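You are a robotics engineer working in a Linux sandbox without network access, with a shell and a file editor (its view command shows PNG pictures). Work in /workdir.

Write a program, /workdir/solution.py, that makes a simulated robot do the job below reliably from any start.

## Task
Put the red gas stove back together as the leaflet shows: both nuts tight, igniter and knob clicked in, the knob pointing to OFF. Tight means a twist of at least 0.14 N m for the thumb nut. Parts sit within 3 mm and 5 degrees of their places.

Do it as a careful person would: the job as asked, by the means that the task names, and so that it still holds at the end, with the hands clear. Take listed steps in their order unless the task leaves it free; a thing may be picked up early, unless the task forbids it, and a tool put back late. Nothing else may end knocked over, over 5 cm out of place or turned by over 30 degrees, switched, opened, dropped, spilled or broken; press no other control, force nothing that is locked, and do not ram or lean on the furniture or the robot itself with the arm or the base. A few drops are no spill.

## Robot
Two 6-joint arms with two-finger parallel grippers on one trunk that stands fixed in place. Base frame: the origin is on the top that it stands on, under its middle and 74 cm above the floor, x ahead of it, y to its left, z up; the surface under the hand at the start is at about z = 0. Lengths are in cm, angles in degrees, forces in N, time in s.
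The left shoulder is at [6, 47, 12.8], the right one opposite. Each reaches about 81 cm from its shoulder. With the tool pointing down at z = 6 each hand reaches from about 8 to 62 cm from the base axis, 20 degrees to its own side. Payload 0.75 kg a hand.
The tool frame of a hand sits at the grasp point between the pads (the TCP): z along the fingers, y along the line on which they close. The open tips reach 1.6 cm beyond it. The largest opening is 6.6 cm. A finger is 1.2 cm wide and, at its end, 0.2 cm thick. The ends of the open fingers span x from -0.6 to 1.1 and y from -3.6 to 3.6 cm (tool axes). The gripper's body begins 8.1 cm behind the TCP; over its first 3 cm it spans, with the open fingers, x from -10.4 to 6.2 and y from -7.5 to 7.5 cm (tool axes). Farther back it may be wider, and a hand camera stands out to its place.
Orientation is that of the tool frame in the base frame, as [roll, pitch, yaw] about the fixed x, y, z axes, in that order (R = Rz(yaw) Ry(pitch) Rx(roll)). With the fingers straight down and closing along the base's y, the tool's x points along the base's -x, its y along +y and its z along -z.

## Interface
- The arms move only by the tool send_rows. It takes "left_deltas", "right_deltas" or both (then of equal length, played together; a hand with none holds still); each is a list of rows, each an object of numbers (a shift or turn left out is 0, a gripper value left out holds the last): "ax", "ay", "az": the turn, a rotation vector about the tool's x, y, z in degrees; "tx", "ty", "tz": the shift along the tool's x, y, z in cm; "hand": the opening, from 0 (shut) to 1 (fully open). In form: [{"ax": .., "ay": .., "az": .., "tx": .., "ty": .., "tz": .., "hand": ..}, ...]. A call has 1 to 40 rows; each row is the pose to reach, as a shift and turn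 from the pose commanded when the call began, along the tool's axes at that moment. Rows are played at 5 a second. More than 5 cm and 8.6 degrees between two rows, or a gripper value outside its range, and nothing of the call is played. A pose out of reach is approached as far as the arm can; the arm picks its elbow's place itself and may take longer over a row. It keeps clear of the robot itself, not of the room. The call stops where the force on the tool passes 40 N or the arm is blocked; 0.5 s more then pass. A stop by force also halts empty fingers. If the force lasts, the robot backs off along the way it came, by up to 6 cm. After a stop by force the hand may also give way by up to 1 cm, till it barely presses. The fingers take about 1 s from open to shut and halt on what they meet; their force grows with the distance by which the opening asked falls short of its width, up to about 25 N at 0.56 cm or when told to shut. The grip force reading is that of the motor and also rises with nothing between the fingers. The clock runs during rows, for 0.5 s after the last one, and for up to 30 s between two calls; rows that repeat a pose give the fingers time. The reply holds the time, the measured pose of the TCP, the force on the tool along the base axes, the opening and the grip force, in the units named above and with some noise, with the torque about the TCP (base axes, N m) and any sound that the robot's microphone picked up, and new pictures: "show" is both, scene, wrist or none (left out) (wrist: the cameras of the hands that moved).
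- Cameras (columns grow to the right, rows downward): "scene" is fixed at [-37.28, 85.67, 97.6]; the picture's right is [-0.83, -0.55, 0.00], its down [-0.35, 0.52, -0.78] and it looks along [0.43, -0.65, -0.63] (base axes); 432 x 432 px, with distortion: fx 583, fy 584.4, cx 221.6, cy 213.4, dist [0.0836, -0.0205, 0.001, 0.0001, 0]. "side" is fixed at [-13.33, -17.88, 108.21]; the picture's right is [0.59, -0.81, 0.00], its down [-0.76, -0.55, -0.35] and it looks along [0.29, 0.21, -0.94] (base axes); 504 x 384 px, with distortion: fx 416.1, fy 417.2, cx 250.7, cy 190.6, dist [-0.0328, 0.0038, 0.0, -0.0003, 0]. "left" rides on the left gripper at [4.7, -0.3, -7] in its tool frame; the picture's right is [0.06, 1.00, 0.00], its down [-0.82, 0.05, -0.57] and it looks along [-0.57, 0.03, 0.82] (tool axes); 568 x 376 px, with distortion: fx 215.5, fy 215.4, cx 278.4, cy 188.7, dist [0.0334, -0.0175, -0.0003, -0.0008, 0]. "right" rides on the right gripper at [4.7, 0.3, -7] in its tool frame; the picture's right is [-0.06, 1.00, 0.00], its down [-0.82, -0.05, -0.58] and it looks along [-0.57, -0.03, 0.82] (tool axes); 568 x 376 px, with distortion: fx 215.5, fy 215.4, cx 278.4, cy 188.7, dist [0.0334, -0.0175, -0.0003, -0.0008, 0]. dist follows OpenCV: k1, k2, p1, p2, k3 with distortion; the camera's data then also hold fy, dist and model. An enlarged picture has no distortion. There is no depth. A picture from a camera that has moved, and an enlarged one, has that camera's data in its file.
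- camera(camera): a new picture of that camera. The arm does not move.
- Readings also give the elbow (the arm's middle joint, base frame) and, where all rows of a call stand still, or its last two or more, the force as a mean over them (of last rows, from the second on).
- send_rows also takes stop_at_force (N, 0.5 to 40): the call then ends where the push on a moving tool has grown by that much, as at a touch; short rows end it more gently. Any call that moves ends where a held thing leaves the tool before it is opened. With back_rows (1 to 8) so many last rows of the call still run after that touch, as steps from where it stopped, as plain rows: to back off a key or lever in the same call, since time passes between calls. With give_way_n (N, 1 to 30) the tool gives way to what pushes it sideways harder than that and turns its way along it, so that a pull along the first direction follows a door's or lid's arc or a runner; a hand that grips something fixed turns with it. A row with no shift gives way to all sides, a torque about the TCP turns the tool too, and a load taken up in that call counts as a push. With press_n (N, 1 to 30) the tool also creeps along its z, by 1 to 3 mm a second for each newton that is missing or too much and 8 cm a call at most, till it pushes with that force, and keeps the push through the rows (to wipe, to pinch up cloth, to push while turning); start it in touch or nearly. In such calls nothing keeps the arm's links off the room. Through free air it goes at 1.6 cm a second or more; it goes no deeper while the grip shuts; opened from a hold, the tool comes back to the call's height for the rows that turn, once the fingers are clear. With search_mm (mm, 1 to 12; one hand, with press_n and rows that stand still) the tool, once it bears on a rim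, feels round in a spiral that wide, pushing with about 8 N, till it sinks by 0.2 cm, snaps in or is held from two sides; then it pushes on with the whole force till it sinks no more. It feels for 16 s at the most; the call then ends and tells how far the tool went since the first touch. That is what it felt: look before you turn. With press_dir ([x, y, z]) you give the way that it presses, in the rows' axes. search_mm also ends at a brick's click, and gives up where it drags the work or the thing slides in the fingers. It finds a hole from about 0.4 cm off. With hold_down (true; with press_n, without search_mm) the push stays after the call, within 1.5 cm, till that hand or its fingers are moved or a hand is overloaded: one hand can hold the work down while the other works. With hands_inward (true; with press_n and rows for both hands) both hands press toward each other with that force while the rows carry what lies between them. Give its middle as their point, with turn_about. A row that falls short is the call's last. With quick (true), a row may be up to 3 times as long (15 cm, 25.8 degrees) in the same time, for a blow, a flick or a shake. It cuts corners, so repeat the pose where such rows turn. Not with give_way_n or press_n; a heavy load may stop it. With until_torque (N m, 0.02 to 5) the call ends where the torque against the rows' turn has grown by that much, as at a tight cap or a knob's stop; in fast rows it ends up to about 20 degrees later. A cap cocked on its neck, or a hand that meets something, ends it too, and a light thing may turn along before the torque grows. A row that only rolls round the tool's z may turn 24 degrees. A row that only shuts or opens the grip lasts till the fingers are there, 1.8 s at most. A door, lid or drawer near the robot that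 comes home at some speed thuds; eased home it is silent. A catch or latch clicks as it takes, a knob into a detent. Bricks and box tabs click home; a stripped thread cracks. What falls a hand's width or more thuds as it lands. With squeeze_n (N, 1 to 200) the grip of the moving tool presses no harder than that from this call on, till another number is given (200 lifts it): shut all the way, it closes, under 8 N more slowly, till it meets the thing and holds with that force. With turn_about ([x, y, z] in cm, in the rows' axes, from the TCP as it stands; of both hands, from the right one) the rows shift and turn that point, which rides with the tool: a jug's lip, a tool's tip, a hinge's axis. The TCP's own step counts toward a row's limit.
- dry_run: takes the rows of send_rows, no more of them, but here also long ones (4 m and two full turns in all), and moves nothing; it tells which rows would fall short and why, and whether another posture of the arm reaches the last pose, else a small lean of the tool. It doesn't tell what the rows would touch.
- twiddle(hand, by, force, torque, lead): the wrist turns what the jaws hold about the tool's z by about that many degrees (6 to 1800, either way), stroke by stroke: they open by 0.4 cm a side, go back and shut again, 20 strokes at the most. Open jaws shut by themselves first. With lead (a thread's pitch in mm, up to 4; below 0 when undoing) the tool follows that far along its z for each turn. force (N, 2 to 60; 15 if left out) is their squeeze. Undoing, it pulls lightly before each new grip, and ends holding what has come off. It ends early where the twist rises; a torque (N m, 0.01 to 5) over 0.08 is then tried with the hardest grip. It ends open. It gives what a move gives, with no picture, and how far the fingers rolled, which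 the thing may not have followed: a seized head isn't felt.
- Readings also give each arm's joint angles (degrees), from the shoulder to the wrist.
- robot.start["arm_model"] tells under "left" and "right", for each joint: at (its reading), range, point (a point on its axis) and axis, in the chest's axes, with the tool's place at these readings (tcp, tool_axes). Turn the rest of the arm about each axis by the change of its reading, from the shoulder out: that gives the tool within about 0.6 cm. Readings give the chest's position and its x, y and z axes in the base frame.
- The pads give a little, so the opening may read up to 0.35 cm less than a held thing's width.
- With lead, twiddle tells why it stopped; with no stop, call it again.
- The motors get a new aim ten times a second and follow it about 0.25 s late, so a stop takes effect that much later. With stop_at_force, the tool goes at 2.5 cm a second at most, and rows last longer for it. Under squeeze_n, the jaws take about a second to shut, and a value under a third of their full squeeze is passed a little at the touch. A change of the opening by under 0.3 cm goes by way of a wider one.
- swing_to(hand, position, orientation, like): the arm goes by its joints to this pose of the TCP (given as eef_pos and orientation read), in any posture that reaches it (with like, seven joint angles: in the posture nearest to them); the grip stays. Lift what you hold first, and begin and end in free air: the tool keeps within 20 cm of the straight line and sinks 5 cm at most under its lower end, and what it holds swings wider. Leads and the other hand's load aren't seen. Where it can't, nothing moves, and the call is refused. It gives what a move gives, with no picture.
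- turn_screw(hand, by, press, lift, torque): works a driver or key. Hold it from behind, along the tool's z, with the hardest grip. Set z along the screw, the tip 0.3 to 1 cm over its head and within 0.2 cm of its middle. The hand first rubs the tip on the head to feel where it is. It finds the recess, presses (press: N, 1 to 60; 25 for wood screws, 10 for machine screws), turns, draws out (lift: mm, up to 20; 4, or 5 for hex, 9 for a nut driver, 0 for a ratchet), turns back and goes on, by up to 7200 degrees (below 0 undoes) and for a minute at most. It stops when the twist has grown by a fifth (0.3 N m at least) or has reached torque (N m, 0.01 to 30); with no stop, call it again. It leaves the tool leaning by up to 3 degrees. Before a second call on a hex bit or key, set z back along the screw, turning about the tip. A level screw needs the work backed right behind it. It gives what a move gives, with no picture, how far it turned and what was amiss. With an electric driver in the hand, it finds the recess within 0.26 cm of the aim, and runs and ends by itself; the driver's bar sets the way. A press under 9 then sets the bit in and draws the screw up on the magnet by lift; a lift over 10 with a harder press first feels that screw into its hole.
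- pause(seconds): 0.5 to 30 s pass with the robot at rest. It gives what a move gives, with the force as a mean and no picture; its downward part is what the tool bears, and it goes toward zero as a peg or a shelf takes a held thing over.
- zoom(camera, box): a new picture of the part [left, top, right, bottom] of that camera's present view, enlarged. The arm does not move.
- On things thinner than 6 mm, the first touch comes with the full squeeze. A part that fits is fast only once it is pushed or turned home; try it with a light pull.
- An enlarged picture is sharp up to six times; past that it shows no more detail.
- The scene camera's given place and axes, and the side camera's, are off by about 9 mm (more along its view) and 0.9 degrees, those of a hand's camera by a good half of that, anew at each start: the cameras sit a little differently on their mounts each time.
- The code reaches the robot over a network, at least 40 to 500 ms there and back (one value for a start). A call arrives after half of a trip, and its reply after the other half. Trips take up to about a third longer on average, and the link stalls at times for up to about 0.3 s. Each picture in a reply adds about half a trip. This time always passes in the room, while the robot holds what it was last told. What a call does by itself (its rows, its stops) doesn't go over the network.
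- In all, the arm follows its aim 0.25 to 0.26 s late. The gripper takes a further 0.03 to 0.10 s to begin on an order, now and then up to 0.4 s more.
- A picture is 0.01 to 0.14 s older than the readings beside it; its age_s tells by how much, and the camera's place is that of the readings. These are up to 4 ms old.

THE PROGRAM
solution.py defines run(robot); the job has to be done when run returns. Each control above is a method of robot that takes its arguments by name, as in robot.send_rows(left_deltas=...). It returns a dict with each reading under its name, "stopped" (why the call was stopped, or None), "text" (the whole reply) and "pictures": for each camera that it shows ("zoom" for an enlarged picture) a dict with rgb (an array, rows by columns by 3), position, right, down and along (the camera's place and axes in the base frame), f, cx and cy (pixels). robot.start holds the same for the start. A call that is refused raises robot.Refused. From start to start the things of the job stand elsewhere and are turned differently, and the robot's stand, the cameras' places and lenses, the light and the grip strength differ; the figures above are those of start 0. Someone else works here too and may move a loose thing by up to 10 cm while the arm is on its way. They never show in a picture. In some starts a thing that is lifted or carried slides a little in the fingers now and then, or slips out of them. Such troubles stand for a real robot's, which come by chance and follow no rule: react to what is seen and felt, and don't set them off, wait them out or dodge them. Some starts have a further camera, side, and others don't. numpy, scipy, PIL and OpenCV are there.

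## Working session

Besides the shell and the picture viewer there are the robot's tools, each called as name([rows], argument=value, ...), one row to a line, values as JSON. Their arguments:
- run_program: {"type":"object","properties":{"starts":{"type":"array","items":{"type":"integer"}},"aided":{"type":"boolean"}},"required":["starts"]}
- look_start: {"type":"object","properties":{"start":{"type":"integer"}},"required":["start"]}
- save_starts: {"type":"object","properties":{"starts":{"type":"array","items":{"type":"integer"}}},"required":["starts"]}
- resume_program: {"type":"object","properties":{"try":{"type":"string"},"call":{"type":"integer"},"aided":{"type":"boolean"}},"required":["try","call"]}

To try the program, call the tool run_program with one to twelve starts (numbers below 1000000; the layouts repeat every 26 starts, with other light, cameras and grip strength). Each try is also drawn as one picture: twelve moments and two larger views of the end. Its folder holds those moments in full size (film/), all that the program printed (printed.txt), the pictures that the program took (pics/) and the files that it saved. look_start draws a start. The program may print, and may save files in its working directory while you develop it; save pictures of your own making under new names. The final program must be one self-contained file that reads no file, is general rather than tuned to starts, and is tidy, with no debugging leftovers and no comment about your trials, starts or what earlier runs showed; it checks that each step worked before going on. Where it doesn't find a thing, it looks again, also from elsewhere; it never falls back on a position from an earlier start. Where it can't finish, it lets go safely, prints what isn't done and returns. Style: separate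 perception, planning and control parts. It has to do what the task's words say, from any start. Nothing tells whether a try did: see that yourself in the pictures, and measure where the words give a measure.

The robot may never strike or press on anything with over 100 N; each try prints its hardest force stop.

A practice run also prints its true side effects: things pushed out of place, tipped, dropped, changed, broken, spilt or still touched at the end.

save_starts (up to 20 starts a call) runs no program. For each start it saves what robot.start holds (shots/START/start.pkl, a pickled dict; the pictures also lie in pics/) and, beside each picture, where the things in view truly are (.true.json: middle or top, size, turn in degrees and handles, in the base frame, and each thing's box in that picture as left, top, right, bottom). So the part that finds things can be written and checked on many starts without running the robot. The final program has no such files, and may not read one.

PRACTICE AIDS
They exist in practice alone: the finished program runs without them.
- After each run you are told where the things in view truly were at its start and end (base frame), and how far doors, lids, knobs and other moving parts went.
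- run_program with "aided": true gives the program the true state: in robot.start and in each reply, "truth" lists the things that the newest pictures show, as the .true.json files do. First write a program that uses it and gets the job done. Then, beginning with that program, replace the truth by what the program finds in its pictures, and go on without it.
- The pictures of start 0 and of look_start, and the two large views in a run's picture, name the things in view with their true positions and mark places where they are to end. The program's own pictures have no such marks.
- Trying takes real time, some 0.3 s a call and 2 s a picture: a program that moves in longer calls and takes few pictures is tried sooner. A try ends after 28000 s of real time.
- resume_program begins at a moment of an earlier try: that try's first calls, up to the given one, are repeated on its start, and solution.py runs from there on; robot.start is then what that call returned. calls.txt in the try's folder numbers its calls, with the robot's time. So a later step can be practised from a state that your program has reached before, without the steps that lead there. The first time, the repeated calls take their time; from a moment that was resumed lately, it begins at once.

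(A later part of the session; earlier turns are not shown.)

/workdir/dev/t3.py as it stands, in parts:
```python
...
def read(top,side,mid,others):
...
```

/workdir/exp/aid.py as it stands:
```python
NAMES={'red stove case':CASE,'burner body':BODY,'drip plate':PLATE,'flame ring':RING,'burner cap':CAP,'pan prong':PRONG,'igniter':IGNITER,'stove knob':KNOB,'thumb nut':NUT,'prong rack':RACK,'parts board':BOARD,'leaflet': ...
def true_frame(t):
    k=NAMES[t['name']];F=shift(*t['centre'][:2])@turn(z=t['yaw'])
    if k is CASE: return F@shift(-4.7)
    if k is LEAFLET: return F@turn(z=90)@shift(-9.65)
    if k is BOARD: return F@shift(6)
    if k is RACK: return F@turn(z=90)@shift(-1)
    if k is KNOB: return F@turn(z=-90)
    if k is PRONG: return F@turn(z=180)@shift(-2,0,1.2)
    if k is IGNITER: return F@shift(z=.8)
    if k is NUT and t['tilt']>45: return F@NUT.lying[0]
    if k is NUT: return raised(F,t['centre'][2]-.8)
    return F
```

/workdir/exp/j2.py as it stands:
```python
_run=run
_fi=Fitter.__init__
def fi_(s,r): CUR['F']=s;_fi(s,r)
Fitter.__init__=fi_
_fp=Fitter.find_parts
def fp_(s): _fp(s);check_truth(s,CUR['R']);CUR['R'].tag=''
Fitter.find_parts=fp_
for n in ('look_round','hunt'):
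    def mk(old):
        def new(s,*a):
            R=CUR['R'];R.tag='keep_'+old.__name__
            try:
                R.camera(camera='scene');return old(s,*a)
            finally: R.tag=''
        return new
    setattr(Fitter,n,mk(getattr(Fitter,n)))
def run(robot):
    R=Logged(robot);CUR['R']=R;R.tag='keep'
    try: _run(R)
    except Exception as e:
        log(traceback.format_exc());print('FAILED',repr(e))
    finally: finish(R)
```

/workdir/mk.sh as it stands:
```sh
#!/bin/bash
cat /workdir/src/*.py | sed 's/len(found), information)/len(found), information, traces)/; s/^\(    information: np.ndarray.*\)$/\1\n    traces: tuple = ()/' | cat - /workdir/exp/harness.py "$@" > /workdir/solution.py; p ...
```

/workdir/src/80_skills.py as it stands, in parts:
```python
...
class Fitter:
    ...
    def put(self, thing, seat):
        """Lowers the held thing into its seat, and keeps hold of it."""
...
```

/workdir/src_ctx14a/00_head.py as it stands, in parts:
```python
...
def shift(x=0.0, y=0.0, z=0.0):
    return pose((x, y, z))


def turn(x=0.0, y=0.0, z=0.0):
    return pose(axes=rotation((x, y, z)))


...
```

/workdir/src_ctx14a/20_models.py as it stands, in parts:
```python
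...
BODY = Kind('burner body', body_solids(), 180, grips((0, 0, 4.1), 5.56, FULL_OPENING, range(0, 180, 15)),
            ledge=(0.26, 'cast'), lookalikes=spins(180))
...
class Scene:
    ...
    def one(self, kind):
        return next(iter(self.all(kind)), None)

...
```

run_program(starts=[387,250,252,257], aided=true)

```text
start 387: the program ran to its end; ended at 336 s after 106 calls; force stops 0; side effects: none; picture: runs/032_start387/film.png
truly, at the start (base frame, cm): red stove case middle [36.6, 11.8, 4.3], turned -91.0 degrees; burner body middle [30.0, 53.7, 2.4], turned -157.0 degrees; drip plate middle [48.8, 42.7, 1.0], turned 74.0 degrees; flame ring middle [28.5, 34.4, 0.9], turned -91.0 degrees; burner cap middle [15.9, -0.7, 0.8], turned 161.0 degrees; pan prong middle [44.6, -8.8, 3.4], turned 177.0 degrees; pan prong middle [44.4, -12.8, 3.4], turned 177.0 degrees; pan prong middle [44.2, -16.8, 3.4], turned 177.0 degrees; pan prong middle [44.0, -20.8, 3.4], turned 177.0 degrees; igniter middle [27.1, -20.8, 3.6], turned -102.0 degrees; stove knob middle [14.2, -11.0, 1.4], turned -27.0 degrees; thumb nut middle [47.1, -33.2, 0.8], turned 52.0 degrees; thumb nut middle [24.0, -29.5, 0.8], turned 133.0 degrees; parts board middle [28.4, -14.9, 1.0], turned -102.0 degrees; prong rack middle [43.3, -14.7, 1.2], turned -93.0 degrees; leaflet middle [61.4, 7.6, 13.3], turned -86.0 degrees
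truly, at the end (base frame, cm): red stove case middle [36.6, 11.7, 4.3], turned -91.0 degrees; burner body middle [30.0, 53.7, 2.4], turned -157.0 degrees; drip plate middle [48.8, 42.7, 1.0], turned 74.0 degrees; flame ring middle [28.5, 34.4, 0.9], turned -91.0 degrees; burner cap middle [15.9, -0.7, 0.8], turned 161.0 degrees; pan prong middle [44.6, -8.8, 3.4], turned 177.0 degrees; pan prong middle [44.4, -12.8, 3.4], turned 177.0 degrees; pan prong middle [44.2, -16.8, 3.4], turned 177.0 degrees; pan prong middle [44.0, -20.8, 3.4], turned 177.0 degrees; igniter middle [36.6, 12.4, 5.7], turned 163.0 degrees; stove knob middle [14.2, -11.0, 1.4], turned -27.0 degrees; thumb nut middle [47.1, -33.2, 0.8], turned 52.0 degrees; thumb nut middle [24.0, -29.5, 0.8], turned 133.0 degrees; parts board middle [28.2, -15.1, 1.0], turned -103.0 degrees
Trying again: INJECTED.
Trying again: INJECTED.
The stove is put together.

start 250: the program ran to its end; ended at 296 s after 87 calls; force stops 0; side effects: none; picture: runs/032_start250/film.png
truly, at the start (base frame, cm): red stove case middle [34.9, 11.2, 4.3], turned -86.0 degrees; burner body middle [18.9, 36.0, 2.4], turned 179.0 degrees; drip plate middle [41.7, 38.9, 1.0], turned -90.0 degrees; flame ring middle [43.0, 56.3, 0.9], turned -110.0 degrees; burner cap middle [9.5, -4.7, 0.8], turned 156.0 degrees; pan prong middle [43.2, -16.8, 3.4], turned -177.0 degrees; pan prong middle [43.3, -20.8, 3.4], turned -177.0 degrees; pan prong middle [43.5, -24.8, 3.4], turned -177.0 degrees; pan prong middle [43.7, -28.8, 3.4], turned -177.0 degrees; igniter middle [20.1, -23.5, 3.6], turned -110.0 degrees; stove knob middle [12.1, 4.8, 1.4], turned -96.0 degrees; thumb nut middle [48.8, -7.8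, 0.8], turned -80.0 degrees; thumb nut middle [60.6, -16.5, 0.8], turned 80.0 degrees; parts board middle [22.2, -17.9, 1.0], turned -110.0 degrees; prong rack middle [42.4, -22.8, 1.2], turned -87.0 degrees; leaflet middle [62.9, 10.0, 13.3], turned -90.0 degrees
truly, at the end (base frame, cm): red stove case middle [34.8, 11.2, 4.3], turned -86.0 degrees; burner body middle [18.9, 36.0, 2.4], turned 179.0 degrees; drip plate middle [41.7, 38.9, 1.0], turned -90.0 degrees; flame ring middle [43.0, 56.3, 0.9], turned -110.0 degrees; burner cap middle [9.5, -4.7, 0.8], turned 156.0 degrees; pan prong middle [43.2, -16.8, 3.4], turned -177.0 degrees; pan prong middle [43.3, -20.8, 3.4], turned -177.0 degrees; pan prong middle [43.5, -24.8, 3.4], turned -177.0 degrees; pan prong middle [43.7, -28.8, 3.4], turned -177.0 degrees; igniter middle [34.8, 11.9, 5.7], turned -116.0 degrees; stove knob middle [12.1, 4.8, 1.4], turned -96.0 degrees; thumb nut middle [48.8, -7.8, 0.8], turned -80.0 degrees; thumb nut middle [60.6, -16.5, 0.8], turned 80.0 degrees; prong rack middle [42.4, -22.8, 1.2], turned -87.0 degrees; parts board middle [22.2, -17.7, 1.0], turned -111.0 degrees
WRONG body
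Trying again: INJECTED.
Trying again: INJECTED.
The stove is put together.

start 252: the program ran to its end; ended at 293 s after 107 calls; force stops 0; side effects: none; picture: runs/032_start252/film.png
truly, at the start (base frame, cm): red stove case middle [29.9, -1.2, 4.3], turned -91.0 degrees; burner body middle [15.9, 33.3, 2.4], turned -80.0 degrees; drip plate middle [36.7, 25.3, 1.0], turned -93.0 degrees; flame ring middle [19.2, 21.6, 0.9], turned 19.0 degrees; burner cap middle [7.8, -15.3, 0.8], turned -21.0 degrees; pan prong middle [41.2, -28.2, 3.4], turned -167.0 degrees; pan prong middle [42.1, -32.1, 3.4], turned -167.0 degrees; pan prong middle [43.0, -36.0, 3.4], turned -167.0 degrees; pan prong middle [43.9, -39.9, 3.4], turned -167.0 degrees; igniter middle [26.5, -37.7, 3.6], turned -87.0 degrees; stove knob middle [20.3, -45.1, 1.4], turned -58.0 degrees; thumb nut middle [50.6, -29.2, 0.8], turned 67.0 degrees; thumb nut middle [27.4, -46.1, 0.8], turned -126.0 degrees; prong rack middle [41.6, -34.2, 1.2], turned -77.0 degrees; parts board middle [26.2, -31.7, 1.0], turned -87.0 degrees
truly, at the end (base frame, cm): red stove case middle [29.9, -1.2, 4.3], turned -91.0 degrees; burner body middle [15.9, 33.3, 2.4], turned -80.0 degrees; drip plate middle [36.7, 25.3, 1.0], turned -93.0 degrees; flame ring middle [19.2, 21.6, 0.9], turned 19.0 degrees; burner cap middle [7.8, -15.3, 0.8], turned -21.0 degrees; pan prong middle [41.2, -28.2, 3.4], turned -167.0 degrees; pan prong middle [42.1, -32.1, 3.4], turned -167.0 degrees; pan prong middle [43.0, -36.0, 3.4], turned -167.0 degrees; pan prong middle [43.9, -39.9, 3.4], turned -167.0 degrees; igniter middle [30.0, -0.5, 5.7], turned -14.0 degrees; stove knob middle [20.3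, -45.1, 1.4], turned -58.0 degrees; thumb nut middle [50.6, -29.2, 0.8], turned 67.0 degrees; thumb nut middle [27.4, -46.1, 0.8], turned -126.0 degrees; parts board middle [26.5, -31.9, 1.0], turned -88.0 degrees; prong rack middle [41.6, -34.2, 1.2], turned -77.0 degrees
Trying again: INJECTED.
Trying again: INJECTED.
The stove is put together.

start 257: the program ran to its end; ended at 313 s after 103 calls; force stops 0; side effects: none; picture: runs/032_start257/film.png
truly, at the start (base frame, cm): red stove case middle [36.6, 11.8, 4.3], turned -91.0 degrees; burner body middle [30.0, 53.7, 2.4], turned -157.0 degrees; drip plate middle [48.8, 42.7, 1.0], turned 74.0 degrees; flame ring middle [28.5, 34.4, 0.9], turned -91.0 degrees; burner cap middle [15.9, -0.7, 0.8], turned 161.0 degrees; pan prong middle [44.6, -8.8, 3.4], turned 177.0 degrees; pan prong middle [44.4, -12.8, 3.4], turned 177.0 degrees; pan prong middle [44.2, -16.8, 3.4], turned 177.0 degrees; pan prong middle [44.0, -20.8, 3.4], turned 177.0 degrees; igniter middle [27.1, -20.8, 3.6], turned -102.0 degrees; stove knob middle [14.2, -11.0, 1.4], turned -27.0 degrees; thumb nut middle [47.1, -33.2, 0.8], turned 52.0 degrees; thumb nut middle [24.0, -29.5, 0.8], turned 133.0 degrees; parts board middle [28.4, -14.9, 1.0], turned -102.0 degrees; prong rack middle [43.3, -14.7, 1.2], turned -93.0 degrees; leaflet middle [61.4, 7.6, 13.3], turned -86.0 degrees
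truly, at the end (base frame, cm): red stove case middle [36.6, 11.7, 4.3], turned -91.0 degrees; burner body middle [30.0, 53.7, 2.4], turned -157.0 degrees; drip plate middle [48.8, 42.7, 1.0], turned 74.0 degrees; flame ring middle [28.5, 34.4, 0.9], turned -91.0 degrees; burner cap middle [15.9, -0.7, 0.8], turned 161.0 degrees; pan prong middle [44.6, -8.8, 3.4], turned 177.0 degrees; pan prong middle [44.4, -12.8, 3.4], turned 177.0 degrees; pan prong middle [44.2, -16.8, 3.4], turned 177.0 degrees; pan prong middle [44.0, -20.8, 3.4], turned 177.0 degrees; igniter middle [36.6, 12.4, 5.7], turned -111.0 degrees; stove knob middle [14.2, -11.0, 1.4], turned -27.0 degrees; thumb nut middle [47.1, -33.2, 0.8], turned 52.0 degrees; thumb nut middle [24.0, -29.5, 0.8], turned 133.0 degrees; parts board middle [28.3, -15.0, 1.0], turned -102.0 degrees
Trying again: INJECTED.
Trying again: INJECTED.
The stove is put together.
```

```bash
cd /workdir; for s in 387 250 252 257; do echo == $s; sed -n '/reach_for igniter/,$p' runs/032_start$s/dev.txt | grep "put \|land\|sink\|reach_for ign" | cut -c1-5,12-100 | head -24; done; grep "rivals body\|leaflet 0" runs/032_start250/dev.txt runs/031_start250/dev.txt runs/028_start250/dev.txt | cut -c1-230; for r in 028 031 032; do grep "rivals" runs/${r}_start252/dev.txt | tail -9 | awk '{printf "%s %s %s| ", $4,substr($6,1,4),substr($7,1,4)}'; echo; done
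```

```text
== 387
  33 reach_for igniter right lean 32 cost 8.1 to stove
  46 put igniter right to table [ 34. -48.] t90
  55   land [-0.01 -0.00 -0.12]
  55   sink [-0.01 -0.00 -0.12][0.3, 0.1, -1.2]
  55   put latched=False lean 51
  57 reach_for igniter right lean 42 cost 12.0 to board
  63   land [0.11 0.04 0.14]
  65   sink [0.13 0.07 0.25][-4.4, 1.6, 9.9]
  67 put igniter right to board
  77   land [-0.19 -0.14 -0.60]
  78   sink [-0.21 -0.08 0.01][-0.6, 1.0, 2.1]
  78   put latched=False lean 49
  83 reach_for igniter right lean 32 cost 7.6 to stove
  89 put igniter right to stove
 100   land [-0.04 -0.11 -0.82]
 101   sink [-0.04 -0.08 0.04]heard: snap[0.7, 1.8, 0.5]
 101   put latched=True lean 32
== 250
  42 reach_for igniter right lean 24 cost 3.5 to stove
  56 put igniter right to board
  62   land [-0.12 -0.16 -0.37]
  65   sink [-0.03 -0.04 0.08][0.5, 0.1, -0.7]
  65   put latched=False lean 22
  70 reach_for igniter right lean 24 cost 3.4 to stove
  75 put igniter right to stove
  81   land [-0.00 -0.07 -0.35]
  82   sink [-0.01 -0.03 0.04]heard: snap[-6.5, -10.0, -5.5]
  82   put latched=True lean 23
== 252
  33 reach_for igniter right lean 0 cost 0.3 to stove
  44 put igniter right to board
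  54   land [0.20 0.04 0.19]
  56   sink [0.52 0.25 1.13][0.5, 1.5, 10.3]
  64   land [0.17 0.02 0.20]
  66   sink [0.61 0.31 1.17][-1.4, 1.9, 10.3]
  73   land [-0.16 -0.10 -0.33]
  77   sink [0.03 -0.08 0.11][-4.2, -2.6, 6.2]
  77   put latched=False lean 10
  82 reach_for igniter right lean 0 cost 0.3 to stove
  89 put igniter right to stove
 101   land [-0.04 -0.04 -0.65]
 102   sink [-0.02 -0.04 0.06]heard: snap[2.5, 2.7, 2.6]
 102   put latched=True lean 2
== 257
  33 reach_for igniter right lean 32 cost 8.1 to stove
  46 put igniter right to table [ 34. -48.] t90
  55   land [0.11 0.08 0.04]
  57   sink [0.13 0.06 0.04][-0.4, -1.0, -0.8]
  57   put latched=False lean 38
  59 reach_for igniter right lean 34 cost 12.5 to board
  65   land [0.08 0.06 0.14]
  67   sink [0.12 0.07 0.28][-1.4, 3.7, 11.2]
  69 put igniter right to board
  75   land [-0.08 -0.22 -0.55]
  78   sink [-0.09 -0.25 0.11][-1.1, 1.1, 3.4]
  78   put latched=False lean 59
  83 reach_for igniter right lean 32 cost 7.3 to stove
  90 put igniter right to stove
  97   land [-0.01 -0.07 -0.37]
  98   sink [-0.00 -0.05 -0.04]heard: snap[-0.4, -3.8, -2.6]
  98   put latched=True lean 32
runs/032_start250/dev.txt:  33   127   rivals body 24 0.34(63,-10,0.0,y90,t0) 0.30(17,36,0.0,y172,t0) 0.28(17,36,0.0,y55,t0)
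runs/032_start250/dev.txt:  42   177 stove [0.01 -1.82 -0.04|0.0 -0.0 0.2] leaflet 0.6/0 plate 0.2/-0 rack 0.3/1 board 0.1/1 body 65.0/89!! ring 0.5/0 cap 0.2/-0 knob 0.2/175 nut 0.1/0 nut 0.3/-0
runs/031_start250/dev.txt:  33   131   rivals body 24 0.31(17,36,0.0,y172,t0) 0.30(63,-10,0.0,y90,t0) 0.27(17,36,0.0,y55,t0)
runs/031_start250/dev.txt:  42   181 stove [-0.01 -1.86 -0.04|-0.0 -0.0 0.3] leaflet 0.7/0 plate 0.2/-0 rack 0.4/0 board 0.1/1 body 0.1/8 ring 0.6/-0 cap 0.3/-0 knob 0.1/175 nut 0.1/0 nut 0.3/0
runs/028_start250/dev.txt:  21    82   rivals body 16 0.45(18,36,0.0,y179,t0) 0.34(65,-10,0.0,y90,t0) 0.30(18,36,0.0,y31,t0)
rack 0.56 0.39| board 0.66 0.46| body 0.80 0.22| ring 0.76 0.04| cap 0.44 0.11| knob 0.66 0.01| nut 0.92 0.90| nut 0.90 0.00| nut 1.09 0.00| 
plate 0.16 0.08| rack 0.53 0.38| board 0.66 0.50| body 0.64 0.16| ring 0.67 0.03| cap 0.36 0.19| knob 0.72 0.02| nut 0.93 0.89| nut 0.89 0.10| 
plate 0.66 0.10| rack 0.54 0.38| board 0.66 0.29| body 0.65 0.22| ring 0.67 0.03| cap 0.36 0.08| knob 0.66 0.02| nut 0.95 0.93| nut 0.93 0.16| 
```

```bash
cd /workdir; cat > exp/i3.py <<'E'


# ---- experiment: phantom body ----
_ls=leaflet_steps
def leaflet_steps(scene,arms):
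    scene.one(BODY).put(shift(63,-10)@turn(z=90))
    return itertools.islice(_ls(scene,arms),2)
E
./mk.sh exp/aid.py exp/watch.py exp/i3.py exp/j2.py
```

```text
(no output)
```

run_program(starts=[250], aided=true)

```text
start 250: the program ran to its end; ended at 329 s after 96 calls; force stops 0; side effects: none; picture: runs/033_start250/film.png
truly, at the start (base frame, cm): red stove case middle [34.9, 11.2, 4.3], turned -86.0 degrees; burner body middle [18.9, 36.0, 2.4], turned 179.0 degrees; drip plate middle [41.7, 38.9, 1.0], turned -90.0 degrees; flame ring middle [43.0, 56.3, 0.9], turned -110.0 degrees; burner cap middle [9.5, -4.7, 0.8], turned 156.0 degrees; pan prong middle [43.2, -16.8, 3.4], turned -177.0 degrees; pan prong middle [43.3, -20.8, 3.4], turned -177.0 degrees; pan prong middle [43.5, -24.8, 3.4], turned -177.0 degrees; pan prong middle [43.7, -28.8, 3.4], turned -177.0 degrees; igniter middle [20.1, -23.5, 3.6], turned -110.0 degrees; stove knob middle [12.1, 4.8, 1.4], turned -96.0 degrees; thumb nut middle [48.8, -7.8, 0.8], turned -80.0 degrees; thumb nut middle [60.6, -16.5, 0.8], turned 80.0 degrees; parts board middle [22.2, -17.9, 1.0], turned -110.0 degrees; prong rack middle [42.4, -22.8, 1.2], turned -87.0 degrees; leaflet middle [62.9, 10.0, 13.3], turned -90.0 degrees
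truly, at the end (base frame, cm): red stove case middle [34.8, 11.2, 4.3], turned -86.0 degrees; burner body middle [34.4, 15.9, 5.0], turned 95.0 degrees; drip plate middle [41.7, 38.9, 1.0], turned -90.0 degrees; flame ring middle [43.0, 56.3, 0.9], turned -110.0 degrees; burner cap middle [9.5, -4.7, 0.8], turned 156.0 degrees; pan prong middle [43.2, -16.8, 3.4], turned -177.0 degrees; pan prong middle [43.3, -20.8, 3.4], turned -177.0 degrees; pan prong middle [43.5, -24.8, 3.4], turned -177.0 degrees; pan prong middle [43.7, -28.8, 3.4], turned -177.0 degrees; igniter middle [34.8, 11.9, 5.7], turned -85.0 degrees; stove knob middle [12.1, 4.8, 1.4], turned -96.0 degrees; thumb nut middle [48.8, -7.8, 0.8], turned -80.0 degrees; thumb nut middle [60.6, -16.5, 0.8], turned 80.0 degrees; prong rack middle [42.4, -22.8, 1.2], turned -87.0 degrees; parts board middle [22.3, -17.6, 1.0], turned -111.0 degrees
WRONG body
Trying again: no way to move the burner body.
The stove is put together.
```

```bash
cd /workdir; sed -n '/no way to move/,$p' runs/033_start250/dev.txt | cut -c1-150 | head -20; cat > /tmp/chk.sh <<'E'
cd /workdir; cat src/*.py > solution.py; awk 'length>120' solution.py; python - <<'P'
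import ast,re,collections
s=open('solution.py').read();t=ast.parse(s)
names=[n.name for n in ast.walk(t) if isinstance(n,(ast.FunctionDef,ast.ClassDef))]+[x.id for n in t.body if isinstance(n,ast.Assign) for y in n.targets for x in ast.walk(y) if isinstance(x,ast.Name)]
print('unused',[n for n in names if len(re.findall(r'\b'+n+r'\b',s))<2 and not n.startswith('__')])
print(len(s.splitlines()),'lines', re.findall(r'open\(|pickle|truth|imwrite',s))
exec(compile(s,'solution.py','exec'),{'__name__':'__main__'})
P
E
bash /tmp/chk.sh
```

```text
  60   231 TROUBLE Trouble no way to move the burner body 
  60   231 empty_hand body TRUE [-21.1 -14.1   2.4] foot 0.0 yaw -95 tilt 0 (mine [27.9 28.3  2.5] y176 t0)
  62   241   empty_hand False
  63   241 look_round body
  65   248   rivals body 2 0.28(59,-10,0.0,y92,t0) 0.23(62,-10,0.0,y91,t0) 0.06(60,-10,0.0,y4,t0)
  67   257   rivals body 4 0.20(62,-10,0.0,y91,t0) 0.19(59,-10,0.0,y92,t0) 0.06(60,-10,0.0,y4,t0)
  68   257 hunt body
  74   274   rivals body 6 0.44(17,36,0.0,y179,t0) 0.31(63,-10,0.0,y90,t0) 0.01(30,65,0.0,y70,t0)
  74   274 reach_for body left lean 0 cost 0.3 to stove
  77   284   fit 8 body  0.87/213 [0.08 0.17 0.03|0.0 -0.0 -0.5] z 0.03
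  80   290   settle [0.02 -0.02 0.01]
  81   290   fit 9 body  0.80/332 [0.00 0.01 0.04|0.0 0.0 0.1] z 0.08
  81   290   reach_for True
  83   294   lift body width 5.53
  83   294 put body left to stove
  84   300   fit 10 stove  0.74/489 [-0.20 -0.01 -0.03|-0.2 -0.4 0.1] z -0.02
  84   300   fit 11 body  0.75/238 [-0.01 -0.05 0.05|0.2 -0.1 -0.0] z 6.18
  84   300   held body True [-0.06 0.01 -0.05|-0.0 0.2 0.0]
  85   304   fit 12 stove  0.65/512 [0.00 -0.02 0.02|-0.2 -0.3 0.0] z 0.00
  85   304   fit 13 body  0.69/238 [-0.00 0.00 0.00|-0.0 0.0 -0.1] z 3.93
unused []
2439 lines []
```

run_program(starts=[266,267,270,273,274,275,276,277,278,279,280,465])

```text
start 266: the program ran to its end; ended at 1697 s after 712 calls; force stops 0; side effects: none; picture: runs/034_start266/film.png
truly, at the start (base frame, cm): red stove case middle [37.6, -3.0, 4.3], turned 99.0 degrees; burner body middle [25.7, 23.9, 2.4], turned 166.0 degrees; drip plate middle [45.9, 31.4, 1.0], turned 16.0 degrees; flame ring middle [15.7, 10.3, 0.9], turned 70.0 degrees; burner cap middle [14.8, 0.2, 0.8], turned -101.0 degrees; pan prong middle [42.0, -25.3, 3.4], turned -173.0 degrees; pan prong middle [42.5, -29.2, 3.4], turned -173.0 degrees; pan prong middle [43.0, -33.2, 3.4], turned -173.0 degrees; pan prong middle [43.4, -37.2, 3.4], turned -173.0 degrees; igniter middle [24.3, -41.5, 3.6], turned -110.0 degrees; stove knob middle [28.7, -49.6, 1.4], turned 120.0 degrees; thumb nut middle [14.0, -20.5, 0.8], turned -127.0 degrees; thumb nut middle [19.5, -18.3, 0.8], turned 109.0 degrees; prong rack middle [41.7, -31.3, 1.2], turned -83.0 degrees; parts board middle [26.4, -35.9, 1.0], turned -110.0 degrees
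truly, at the end (base frame, cm): red stove case middle [37.3, -3.3, 4.3], turned 97.0 degrees; burner body middle [37.9, -7.9, 5.0], turned 97.0 degrees; drip plate middle [37.9, -7.8, 7.0], turned -83.0 degrees; flame ring middle [37.9, -7.9, 7.6], turned 42.0 degrees; burner cap middle [37.9, -7.9, 8.6], turned -123.0 degrees; pan prong middle [33.1, -14.1, 8.5], turned -127.0 degrees; pan prong middle [31.6, -2.9, 8.5], turned 142.0 degrees; pan prong middle [44.3, -12.7, 8.5], turned -38.0 degrees; pan prong middle [42.8, -1.5, 8.5], turned 52.0 degrees; igniter middle [37.3, -4.0, 5.7], turned -68.0 degrees; stove knob middle [43.1, 7.6, 8.0], turned 98.0 degrees; thumb nut middle [32.1, -8.7, 3.7], turned 16.0 degrees; thumb nut middle [43.6, -7.2, 3.7], turned -95.0 degrees; parts board middle [26.4, -35.9, 1.0], turned -110.0 degrees; prong rack middle [38.6, -31.4, 1.2], turned -82.0 degrees
Trying again: stopped in row 9 (left hand): the held thing left the tool.
Trying again: the pan prong does not go into its place.
Trying again: the stove knob does not sit right.
Trying again: the stove knob does not sit right.
The stove is put together.

start 267: the program ran to its end; ended at 1091 s after 454 calls; force stops 0; side effects: none; picture: runs/034_start267/film.png
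truly, at the start (base frame, cm): red stove case middle [30.0, -2.8, 4.3], turned 91.0 degrees; burner body middle [11.2, 8.9, 2.4], turned 174.0 degrees; drip plate middle [31.1, 26.5, 1.0], turned -83.0 degrees; flame ring middle [35.9, 46.6, 0.9], turned -171.0 degrees; burner cap middle [-0.1, -15.4, 0.8], turned 175.0 degrees; pan prong middle [43.9, -23.8, 3.4], turned 173.0 degrees; pan prong middle [43.4, -27.8, 3.4], turned 173.0 degrees; pan prong middle [42.9, -31.8, 3.4], turned 173.0 degrees; pan prong middle [42.5, -35.7, 3.4], turned 173.0 degrees; igniter middle [26.4, -35.5, 3.6], turned -120.0 degrees; stove knob middle [38.9, -45.1, 1.4], turned -82.0 degrees; thumb nut middle [10.3, -14.9, 0.8], turned -50.0 degrees; thumb nut middle [18.9, -36.7, 0.8], turned -119.0 degrees; leaflet middle [57.1, 5.7, 13.3], turned -90.0 degrees; parts board middle [29.3, -30.3, 1.0], turned -120.0 degrees; prong rack middle [42.2, -29.7, 1.2], turned -97.0 degrees
truly, at the end (base frame, cm): red stove case middle [29.6, -2.6, 4.3], turned 89.0 degrees; burner body middle [29.5, -7.3, 5.0], turned 89.0 degrees; drip plate middle [29.5, -7.2, 7.0], turned 179.0 degrees; flame ring middle [29.5, -7.3, 7.6], turned 130.0 degrees; burner cap middle [29.4, -7.2, 8.6], turned 99.0 degrees; pan prong middle [23.7, -12.7, 8.5], turned -136.0 degrees; pan prong middle [35.0, -12.9, 8.5], turned -46.0 degrees; pan prong middle [23.9, -1.3, 8.5], turned 134.0 degrees; pan prong middle [35.3, -1.6, 8.5], turned 44.0 degrees; stove knob middle [37.0, 7.4, 8.0], turned 89.0 degrees; thumb nut middle [23.7, -7.2, 3.7], turned 64.0 degrees; thumb nut middle [35.3, -7.4, 3.7], turned 90.0 degrees; parts board middle [29.4, -30.3, 1.0], turned -119.0 degrees; prong rack middle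 [42.2, -29.6, 1.2], turned -97.0 degrees
The stove is put together.

start 270: the program ran to its end; ended at 1194 s after 529 calls; force stops 0; side effects: none; picture: runs/034_start270/film.png
truly, at the start (base frame, cm): red stove case middle [21.9, 8.4, 4.3], turned -179.0 degrees; burner body middle [17.7, 61.6, 2.4], turned -174.0 degrees; drip plate middle [25.0, 34.5, 1.0], turned -23.0 degrees; flame ring middle [4.5, 27.2, 0.9], turned -32.0 degrees; burner cap middle [9.6, -12.3, 0.8], turned -160.0 degrees; pan prong middle [31.9, -7.5, 3.4], turned -177.0 degrees; pan prong middle [32.1, -11.5, 3.4], turned -177.0 degrees; pan prong middle [32.4, -15.5, 3.4], turned -177.0 degrees; pan prong middle [32.6, -19.4, 3.4], turned -177.0 degrees; igniter middle [17.8, -28.4, 3.6], turned -96.0 degrees; stove knob middle [32.8, -26.4, 1.4], turned 129.0 degrees; thumb nut middle [16.6, -8.2, 0.8], turned 52.0 degrees; thumb nut middle [20.7, -37.8, 0.8], turned 134.0 degrees; leaflet middle [50.9, 7.3, 13.3], turned -86.0 degrees; prong rack middle [31.3, -13.5, 1.2], turned -87.0 degrees; parts board middle [18.4, -22.4, 1.0], turned -96.0 degrees
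truly, at the end (base frame, cm): red stove case middle [21.9, 7.7, 4.3], turned 178.0 degrees; burner body middle [26.6, 7.4, 5.0], turned 178.0 degrees; drip plate middle [26.6, 7.5, 7.0], turned -93.0 degrees; flame ring middle [26.6, 7.4, 7.6], turned -4.0 degrees; burner cap middle [26.6, 7.4, 8.6], turned -132.0 degrees; pan prong middle [20.7, 2.1, 8.5], turned -138.0 degrees; pan prong middle [32.0, 1.5, 8.5], turned -48.0 degrees; pan prong middle [21.2, 13.4, 8.5], turned 132.0 degrees; pan prong middle [32.5, 12.9, 8.5], turned 42.0 degrees; igniter middle [22.6, 7.6, 5.7], turned -77.0 degrees; stove knob middle [12.1, 15.2, 8.0], turned 178.0 degrees; thumb nut middle [26.8, 13.3, 3.7], turned -170.0 degrees; thumb nut middle [26.4, 1.7, 3.7], turned 46.0 degrees; parts board middle [18.4, -22.4, 1.0], turned -96.0 degrees
The stove is put together.

start 273: the program ran to its end; ended at 1458 s after 584 calls; force stops 0; side effects: none; picture: runs/034_start273/film.png
truly, at the start (base frame, cm): red stove case middle [32.2, 5.1, 4.3], turned -89.0 degrees; burner body middle [4.1, 20.3, 2.4], turned -176.0 degrees; drip plate middle [41.9, 34.5, 1.0], turned 54.0 degrees; flame ring middle [23.3, 39.1, 0.9], turned -28.0 degrees; burner cap middle [3.4, -23.1, 0.8], turned -131.0 degrees; pan prong middle [43.5, -20.5, 3.4], turned 178.0 degrees; pan prong middle [43.3, -24.5, 3.4], turned 178.0 degrees; pan prong middle [43.2, -28.5, 3.4], turned 178.0 degrees; pan prong middle [43.0, -32.5, 3.4], turned 178.0 degrees; igniter middle [33.1, -40.7, 3.6], turned -95.0 degrees; stove knob middle [23.9, -29.2, 1.4], turned -85.0 degrees; thumb nut middle [19.3, -14.4, 0.8], turned -118.0 degrees; thumb nut middle [14.5, -22.5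, 0.8], turned 1.0 degrees; prong rack middle [42.2, -26.5, 1.2], turned -92.0 degrees; parts board middle [33.6, -34.7, 1.0], turned -95.0 degrees; leaflet middle [60.9, -3.8, 13.3], turned -89.0 degrees
truly, at the end (base frame, cm): red stove case middle [32.7, 5.4, 4.3], turned -92.0 degrees; burner body middle [32.9, 10.2, 5.0], turned -92.0 degrees; drip plate middle [32.8, 10.0, 7.0], turned -2.0 degrees; flame ring middle [32.9, 10.1, 7.6], turned -45.0 degrees; burner cap middle [32.9, 10.1, 8.6], turned 167.0 degrees; pan prong middle [26.9, 4.5, 8.5], turned -137.0 degrees; pan prong middle [38.2, 4.2, 8.4], turned -47.0 degrees; pan prong middle [27.3, 15.8, 8.5], turned 133.0 degrees; pan prong middle [38.6, 15.5, 8.5], turned 43.0 degrees; igniter middle [32.8, 6.1, 5.7], turned -46.0 degrees; stove knob middle [25.2, -4.4, 8.0], turned -92.0 degrees; thumb nut middle [38.7, 9.9, 3.7], turned -164.0 degrees; thumb nut middle [27.1, 10.3, 3.7], turned -59.0 degrees; parts board middle [33.7, -34.7, 1.0], turned -95.0 degrees; prong rack middle [42.3, -26.3, 1.2], turned -92.0 degrees
The stove is put together.

start 274: the program ran to its end; ended at 928 s after 415 calls; force stops 0; side effects: none; picture: runs/034_start274/film.png
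truly, at the start (base frame, cm): red stove case middle [29.8, -5.4, 4.3], turned 1.0 degrees; burner body middle [14.3, 13.9, 2.4], turned 113.0 degrees; drip plate middle [33.5, 23.7, 1.0], turned -94.0 degrees; flame ring middle [8.6, 30.2, 0.9], turned 11.0 degrees; burner cap middle [13.9, -24.1, 0.8], turned -161.0 degrees; pan prong middle [44.7, -32.3, 3.4], turned 161.0 degrees; pan prong middle [43.4, -36.0, 3.4], turned 161.0 degrees; pan prong middle [42.1, -39.8, 3.4], turned 161.0 degrees; pan prong middle [40.8, -43.6, 3.4], turned 161.0 degrees; igniter middle [30.2, -41.7, 3.6], turned -78.0 degrees; stove knob middle [25.0, -55.3, 1.4], turned -9.0 degrees; thumb nut middle [41.1, -19.9, 0.8], turned -83.0 degrees; thumb nut middle [30.9, -21.9, 0.8], turned 7.0 degrees; leaflet middle [56.3, -2.9, 13.3], turned -89.0 degrees; parts board middle [29.0, -35.9, 1.0], turned -78.0 degrees; prong rack middle [41.8, -37.6, 1.2], turned -109.0 degrees
truly, at the end (base frame, cm): red stove case middle [29.7, -5.4, 4.3], turned 1.0 degrees; burner body middle [25.0, -5.5, 5.0], turned -179.0 degrees; drip plate middle [25.0, -5.5, 7.0], turned -89.0 degrees; flame ring middle [25.0, -5.4, 7.6], turned -61.0 degrees; burner cap middle [25.0, -5.5, 8.6], turned -175.0 degrees; pan prong middle [19.4, -11.2, 8.5], turned -134.0 degrees; pan prong middle [30.7, -11.1, 8.5], turned -44.0 degrees; pan prong middle [19.2, 0.0, 8.5], turned 136.0 degrees; pan prong middle [30.6, 0.2, 8.5], turned 46.0 degrees; igniter middle [29.0, -5.4, 5.7], turned -29.0 degrees; stove knob middle [39.9, -12.4, 8.0], turned 1.0 degrees; thumb nut middle [24.9, 0.4, 3.7], turned 119.0 degrees; thumb nut middle [25.1, -11.2, 3.7], turned -113.0 degrees; parts board middle [29.0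, -35.9, 1.0], turned -78.0 degrees; prong rack middle [41.7, -37.7, 1.2], turned -109.0 degrees
The stove is put together.

start 275: the program ran to its end; ended at 1232 s after 514 calls; force stops 0; side effects: none; picture: runs/034_start275/film.png
truly, at the start (base frame, cm): red stove case middle [35.7, 0.0, 4.3], turned 80.0 degrees; burner body middle [2.3, 14.3, 2.4], turned -112.0 degrees; drip plate middle [44.9, 33.4, 1.0], turned 85.0 degrees; flame ring middle [14.6, 35.3, 0.9], turned -157.0 degrees; burner cap middle [22.7, -24.3, 0.8], turned 30.0 degrees; pan prong middle [41.6, -23.6, 3.4], turned -176.0 degrees; pan prong middle [41.9, -27.6, 3.4], turned -176.0 degrees; pan prong middle [42.2, -31.5, 3.4], turned -176.0 degrees; pan prong middle [42.5, -35.5, 3.4], turned -176.0 degrees; igniter middle [31.3, -36.1, 3.6], turned -95.0 degrees; stove knob middle [10.3, -19.3, 1.4], turned -10.0 degrees; thumb nut middle [5.3, -29.3, 0.8], turned 106.0 degrees; thumb nut middle [17.5, -6.5, 0.8], turned -76.0 degrees; parts board middle [31.8, -30.1, 1.0], turned -95.0 degrees; prong rack middle [41.0, -29.6, 1.2], turned -86.0 degrees; leaflet middle [62.9, 0.0, 13.3], turned -90.0 degrees
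truly, at the end (base frame, cm): red stove case middle [35.3, 0.3, 4.3], turned 78.0 degrees; burner body middle [34.4, -4.3, 5.0], turned -103.0 degrees; drip plate middle [34.2, -4.2, 7.0], turned -12.0 degrees; flame ring middle [34.4, -4.3, 7.6], turned -48.0 degrees; burner cap middle [34.4, -4.2, 8.6], turned 33.0 degrees; pan prong middle [38.6, -10.9, 8.5], turned -57.0 degrees; pan prong middle [29.9, 2.6, 8.5], turned 123.0 degrees; pan prong middle [40.9, 0.2, 8.5], turned 33.0 degrees; stove knob middle [44.4, 8.6, 8.0], turned 78.0 degrees; thumb nut middle [40.0, -5.6, 3.7], turned -125.0 degrees; thumb nut middle [28.6, -3.1, 3.7], turned -111.0 degrees; parts board middle [31.8, -30.1, 1.0], turned -95.0 degrees; prong rack middle [41.0, -29.6, 1.2], turned -86.0 degrees
Trying again: stopped in row 27 (left hand): the held thing left the tool.
The stove is put together.

start 276: the program ran to its end; ended at 1365 s after 607 calls; force stops 0; side effects: none; picture: runs/034_start276/film.png
truly, at the start (base frame, cm): red stove case middle [34.9, 11.2, 4.3], turned -86.0 degrees; burner body middle [18.9, 36.0, 2.4], turned 179.0 degrees; drip plate middle [41.7, 38.9, 1.0], turned -90.0 degrees; flame ring middle [43.0, 56.3, 0.9], turned -110.0 degrees; burner cap middle [9.5, -4.7, 0.8], turned 156.0 degrees; pan prong middle [43.2, -16.8, 3.4], turned -177.0 degrees; pan prong middle [43.3, -20.8, 3.4], turned -177.0 degrees; pan prong middle [43.5, -24.8, 3.4], turned -177.0 degrees; pan prong middle [43.7, -28.8, 3.4], turned -177.0 degrees; igniter middle [20.1, -23.5, 3.6], turned -110.0 degrees; stove knob middle [12.1, 4.8, 1.4], turned -96.0 degrees; thumb nut middle [48.8, -7.8, 0.8], turned -80.0 degrees; thumb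 nut middle [60.6, -16.5, 0.8], turned 80.0 degrees; parts board middle [22.2, -17.9, 1.0], turned -110.0 degrees; leaflet middle [62.9, 10.0, 13.3], turned -90.0 degrees; prong rack middle [42.4, -22.8, 1.2], turned -87.0 degrees
truly, at the end (base frame, cm): red stove case middle [35.3, 11.3, 4.3], turned -87.0 degrees; burner body middle [35.0, 16.0, 5.0], turned 93.0 degrees; drip plate middle [35.0, 16.1, 7.0], turned -87.0 degrees; flame ring middle [35.1, 16.0, 7.6], turned 172.0 degrees; burner cap middle [35.1, 16.0, 8.6], turned 129.0 degrees; pan prong middle [29.6, 10.2, 8.5], turned -132.0 degrees; pan prong middle [40.8, 10.8, 8.4], turned -42.0 degrees; pan prong middle [29.0, 21.5, 8.5], turned 138.0 degrees; pan prong middle [40.3, 22.1, 8.5], turned 48.0 degrees; igniter middle [35.3, 12.0, 5.7], turned -143.0 degrees; stove knob middle [28.7, 0.8, 8.0], turned -87.0 degrees; thumb nut middle [29.3, 15.7, 3.7], turned -98.0 degrees; thumb nut middle [40.9, 16.3, 3.7], turned -157.0 degrees; prong rack middle [42.4, -23.0, 1.2], turned -88.0 degrees; parts board middle [22.2, -17.9, 1.0], turned -110.0 degrees
The stove is put together.

start 277: the program ran to its end; ended at 1208 s after 537 calls; force stops 0; side effects: none; picture: runs/034_start277/film.png
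truly, at the start (base frame, cm): red stove case middle [37.1, -0.1, 4.3], turned -103.0 degrees; burner body middle [14.2, 20.7, 2.4], turned -139.0 degrees; drip plate middle [35.6, 32.6, 1.0], turned -93.0 degrees; flame ring middle [19.3, 39.1, 0.9], turned -11.0 degrees; burner cap middle [6.2, -11.9, 0.8], turned 62.0 degrees; pan prong middle [42.7, -23.5, 3.4], turned 180.0 degrees; pan prong middle [42.7, -27.5, 3.4], turned 180.0 degrees; pan prong middle [42.7, -31.5, 3.4], turned 180.0 degrees; pan prong middle [42.7, -35.5, 3.4], turned 180.0 degrees; igniter middle [32.1, -33.8, 3.6], turned -77.0 degrees; stove knob middle [15.3, -10.2, 1.4], turned 89.0 degrees; thumb nut middle [10.7, -19.1, 0.8], turned -65.0 degrees; thumb nut middle [18.9, 5.4, 0.8], turned -111.0 degrees; prong rack middle [41.7, -29.5, 1.2], turned -90.0 degrees; parts board middle [30.7, -27.9, 1.0], turned -77.0 degrees; leaflet middle [62.9, 0.0, 13.3], turned -90.0 degrees
truly, at the end (base frame, cm): red stove case middle [37.0, 0.1, 4.3], turned -102.0 degrees; burner body middle [38.0, 4.6, 5.0], turned -103.0 degrees; drip plate middle [37.9, 4.6, 7.0], turned -102.0 degrees; flame ring middle [38.0, 4.6, 7.6], turned -53.0 degrees; burner cap middle [38.0, 4.5, 8.6], turned 81.0 degrees; pan prong middle [31.1, 0.2, 8.5], turned -148.0 degrees; pan prong middle [42.2, -2.2, 8.5], turned -57.0 degrees; pan prong middle [33.5, 11.3, 8.5], turned 122.0 degrees; pan prong middle [44.7, 8.8, 8.5], turned 33.0 degrees; igniter middle [37.2, 0.8, 5.7], turned -43.0 degrees; stove knob middle [27.8, -8.2, 8.0], turned -102.0 degrees; thumb nut middle [32.4, 5.9, 3.7], turned 70.0 degrees; thumb nut middle [43.7, 3.4, 3.7], turned 180.0 degrees; parts board middle [30.7,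 -27.9, 1.0], turned -76.0 degrees; prong rack middle [41.9, -29.3, 1.2], turned -90.0 degrees
The stove is put together.

start 278: the program ran to its end; ended at 1193 s after 480 calls; force stops 0; side effects: none; picture: runs/034_start278/film.png
truly, at the start (base frame, cm): red stove case middle [29.9, -1.2, 4.3], turned -91.0 degrees; burner body middle [15.8, 33.3, 2.4], turned -80.0 degrees; drip plate middle [36.7, 25.3, 1.0], turned -93.0 degrees; flame ring middle [19.2, 21.6, 0.9], turned 19.0 degrees; burner cap middle [7.8, -15.3, 0.8], turned -21.0 degrees; pan prong middle [41.3, -28.2, 3.4], turned -167.0 degrees; pan prong middle [42.1, -32.1, 3.4], turned -167.0 degrees; pan prong middle [43.0, -36.0, 3.4], turned -167.0 degrees; pan prong middle [43.9, -39.9, 3.4], turned -167.0 degrees; igniter middle [26.5, -37.7, 3.6], turned -87.0 degrees; stove knob middle [20.4, -45.1, 1.4], turned -58.0 degrees; thumb nut middle [50.7, -29.2, 0.8], turned 67.0 degrees; thumb nut middle [27.4, -46.1, 0.8], turned -126.0 degrees; parts board middle [26.2, -31.7, 1.0], turned -87.0 degrees; prong rack middle [41.6, -34.2, 1.2], turned -77.0 degrees
truly, at the end (base frame, cm): red stove case middle [30.3, -1.4, 4.3], turned -93.0 degrees; burner body middle [30.6, 3.2, 5.0], turned -93.0 degrees; drip plate middle [30.7, 3.4, 7.0], turned -93.0 degrees; flame ring middle [30.6, 3.3, 7.6], turned 15.0 degrees; burner cap middle [30.6, 3.3, 8.6], turned -39.0 degrees; pan prong middle [24.8, -2.0, 8.5], turned -138.0 degrees; pan prong middle [36.1, -2.5, 8.5], turned -48.0 degrees; pan prong middle [25.3, 9.4, 8.5], turned 132.0 degrees; pan prong middle [36.6, 8.8, 8.5], turned 42.0 degrees; igniter middle [30.4, -0.7, 5.7], turned -48.0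 degrees; stove knob middle [22.6, -11.1, 8.0], turned -93.0 degrees; thumb nut middle [36.4, 3.0, 3.7], turned -86.0 degrees; thumb nut middle [24.8, 3.6, 3.7], turned 19.0 degrees; parts board middle [26.2, -31.7, 1.0], turned -87.0 degrees; prong rack middle [41.7, -34.1, 1.2], turned -77.0 degrees
The stove is put together.

start 279: the program ran to its end; ended at 1084 s after 454 calls; force stops 0; side effects: none; picture: runs/034_start279/film.png
truly, at the start (base frame, cm): red stove case middle [25.6, 5.4, 4.3], turned 0.0 degrees; burner body middle [10.0, 26.2, 2.4], turned -131.0 degrees; drip plate middle [39.2, 32.2, 1.0], turned -73.0 degrees; flame ring middle [19.4, 39.3, 0.9], turned -49.0 degrees; burner cap middle [6.6, -16.5, 0.8], turned 95.0 degrees; pan prong middle [44.0, -27.7, 3.4], turned 174.0 degrees; pan prong middle [43.5, -31.7, 3.4], turned 174.0 degrees; pan prong middle [43.1, -35.7, 3.4], turned 174.0 degrees; pan prong middle [42.7, -39.6, 3.4], turned 174.0 degrees; igniter middle [24.2, -33.1, 3.6], turned -72.0 degrees; stove knob middle [36.8, -14.0, 1.4], turned 74.0 degrees; thumb nut middle [21.3, -9.2, 0.8], turned 47.0 degrees; thumb nut middle [30.9, -21.4, 0.8], turned 92.0 degrees; parts board middle [22.4, -27.4, 1.0], turned -72.0 degrees; prong rack middle [42.3, -33.6, 1.2], turned -96.0 degrees; leaflet middle [60.1, -7.2, 13.3], turned -89.0 degrees
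truly, at the end (base frame, cm): red stove case middle [25.9, 5.3, 4.3], turned 0.0 degrees; burner body middle [21.1, 5.3, 5.0], turned -180.0 degrees; drip plate middle [21.2, 5.2, 7.0], turned -90.0 degrees; flame ring middle [21.0, 5.3, 7.6], turned -66.0 degrees; burner cap middle [21.1, 5.3, 8.6], turned 80.0 degrees; pan prong middle [15.6, -0.5, 8.5], turned -135.0 degrees; pan prong middle [26.8, -0.5, 8.5], turned -45.0 degrees; pan prong middle [15.5, 10.8, 8.5], turned 135.0 degrees; pan prong middle [26.8, 10.9, 8.5], turned 44.0 degrees; igniter middle [25.2, 5.3, 5.7], turned -30.0 degrees; stove knob middle [35.9, -2.0, 8.0], turned 0.0 degrees; thumb nut middle [21.2, 11.1, 3.7], turned -102.0 degrees; thumb nut middle [21.1, -0.5, 3.7], turned 1.0 degrees; prong rack middle [42.5, -33.6, 1.2], turned -95.0 degrees; parts board middle [22.4, -27.4, 1.0], turned -72.0 degrees
The stove is put together.

start 280: the program ran to its end; ended at 1350 s after 572 calls; force stops 0; side effects: none; picture: runs/034_start280/film.png
truly, at the start (base frame, cm): red stove case middle [35.3, -7.4, 4.3], turned -97.0 degrees; burner body middle [14.1, 6.6, 2.4], turned 161.0 degrees; drip plate middle [39.0, 27.7, 1.0], turned -75.0 degrees; flame ring middle [3.2, 13.6, 0.9], turned -115.0 degrees; burner cap middle [21.9, -28.5, 0.8], turned -15.0 degrees; pan prong middle [41.8, -29.6, 3.4], turned -173.0 degrees; pan prong middle [42.3, -33.5, 3.4], turned -173.0 degrees; pan prong middle [42.7, -37.5, 3.4], turned -173.0 degrees; pan prong middle [43.2, -41.5, 3.4], turned -173.0 degrees; igniter middle [32.0, -46.0, 3.6], turned -90.0 degrees; stove knob middle [40.8, -54.2, 1.4], turned -60.0 degrees; thumb nut middle [16.5, -36.0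, 0.8], turned 145.0 degrees; thumb nut middle [58.9, -40.7, 0.8], turned -172.0 degrees; parts board middle [32.0, -40.0, 1.0], turned -90.0 degrees; prong rack middle [41.5, -35.7, 1.2], turned -83.0 degrees
truly, at the end (base frame, cm): red stove case middle [35.6, -7.4, 4.3], turned -100.0 degrees; burner body middle [36.3, -2.8, 5.0], turned 80.0 degrees; drip plate middle [36.5, -2.7, 7.0], turned -100.0 degrees; flame ring middle [36.3, -2.8, 7.6], turned -109.0 degrees; burner cap middle [36.4, -2.7, 8.6], turned -9.0 degrees; pan prong middle [29.9, -7.2, 8.5], turned -144.0 degrees; pan prong middle [41.1, -9.2, 8.5], turned -55.0 degrees; pan prong middle [31.9, 3.9, 8.5], turned 126.0 degrees; pan prong middle [43.0, 2.0, 8.5], turned 35.0 degrees; igniter middle [35.7, -6.7, 5.7], turned -40.0 degrees; stove knob middle [26.7, -16.1, 8.0], turned -99.0 degrees; thumb nut middle [30.6, -1.8, 3.7], turned -167.0 degrees; thumb nut middle [42.1, -3.8, 3.7], turned 106.0 degrees; parts board middle [32.1, -40.0, 1.0], turned -89.0 degrees; prong rack middle [42.1, -35.6, 1.2], turned -82.0 degrees
The stove is put together.

start 465: the program ran to its end; ended at 1785 s after 609 calls; force stops 0; side effects: none; picture: runs/034_start465/film.png
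truly, at the start (base frame, cm): red stove case middle [36.6, 11.8, 4.3], turned -91.0 degrees; burner body middle [30.0, 53.7, 2.4], turned -157.0 degrees; drip plate middle [48.8, 42.7, 1.0], turned 74.0 degrees; flame ring middle [28.5, 34.4, 0.9], turned -91.0 degrees; burner cap middle [15.9, -0.7, 0.8], turned 161.0 degrees; pan prong middle [44.6, -8.8, 3.4], turned 177.0 degrees; pan prong middle [44.4, -12.8, 3.4], turned 177.0 degrees; pan prong middle [44.2, -16.8, 3.4], turned 177.0 degrees; pan prong middle [44.0, -20.8, 3.4], turned 177.0 degrees; igniter middle [27.1, -20.8, 3.6], turned -102.0 degrees; stove knob middle [14.2, -11.0, 1.4], turned -27.0 degrees; thumb nut middle [47.1, -33.2, 0.8], turned 52.0 degrees; thumb nut middle [24.0, -29.5, 0.8], turned 133.0 degrees; parts board middle [28.4, -14.9, 1.0], turned -102.0 degrees; leaflet middle [61.4, 7.6, 13.3], turned -86.0 degrees; prong rack middle [43.3, -14.7, 1.2], turned -93.0 degrees
truly, at the end (base frame, cm): red stove case middle [37.0, 11.6, 4.3], turned -93.0 degrees; burner body middle [37.3, 16.2, 5.0], turned 88.0 degrees; drip plate middle [37.4, 16.4, 7.0], turned -3.0 degrees; flame ring middle [37.4, 16.2, 7.6], turned -110.0 degrees; burner cap middle [37.5, 16.3, 8.6], turned -172.0 degrees; pan prong middle [31.5, 11.1, 8.5], turned -137.0 degrees; pan prong middle [42.8, 10.5, 8.5], turned -47.0 degrees; pan prong middle [32.0, 22.3, 8.5], turned 132.0 degrees; pan prong middle [43.3, 21.8, 8.5], turned 43.0 degrees; igniter middle [37.1, 12.3, 5.7], turned 57.0 degrees; stove knob middle [29.4, 1.8, 8.0], turned -93.0 degrees; thumb nut middle [43.0, 16.0, 3.7], turned 47.0 degrees; thumb nut middle [31.5, 16.5, 3.7], turned 100.0 degrees; parts board middle [28.4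, -14.8, 1.0], turned -102.0 degrees
The stove is put together.
```

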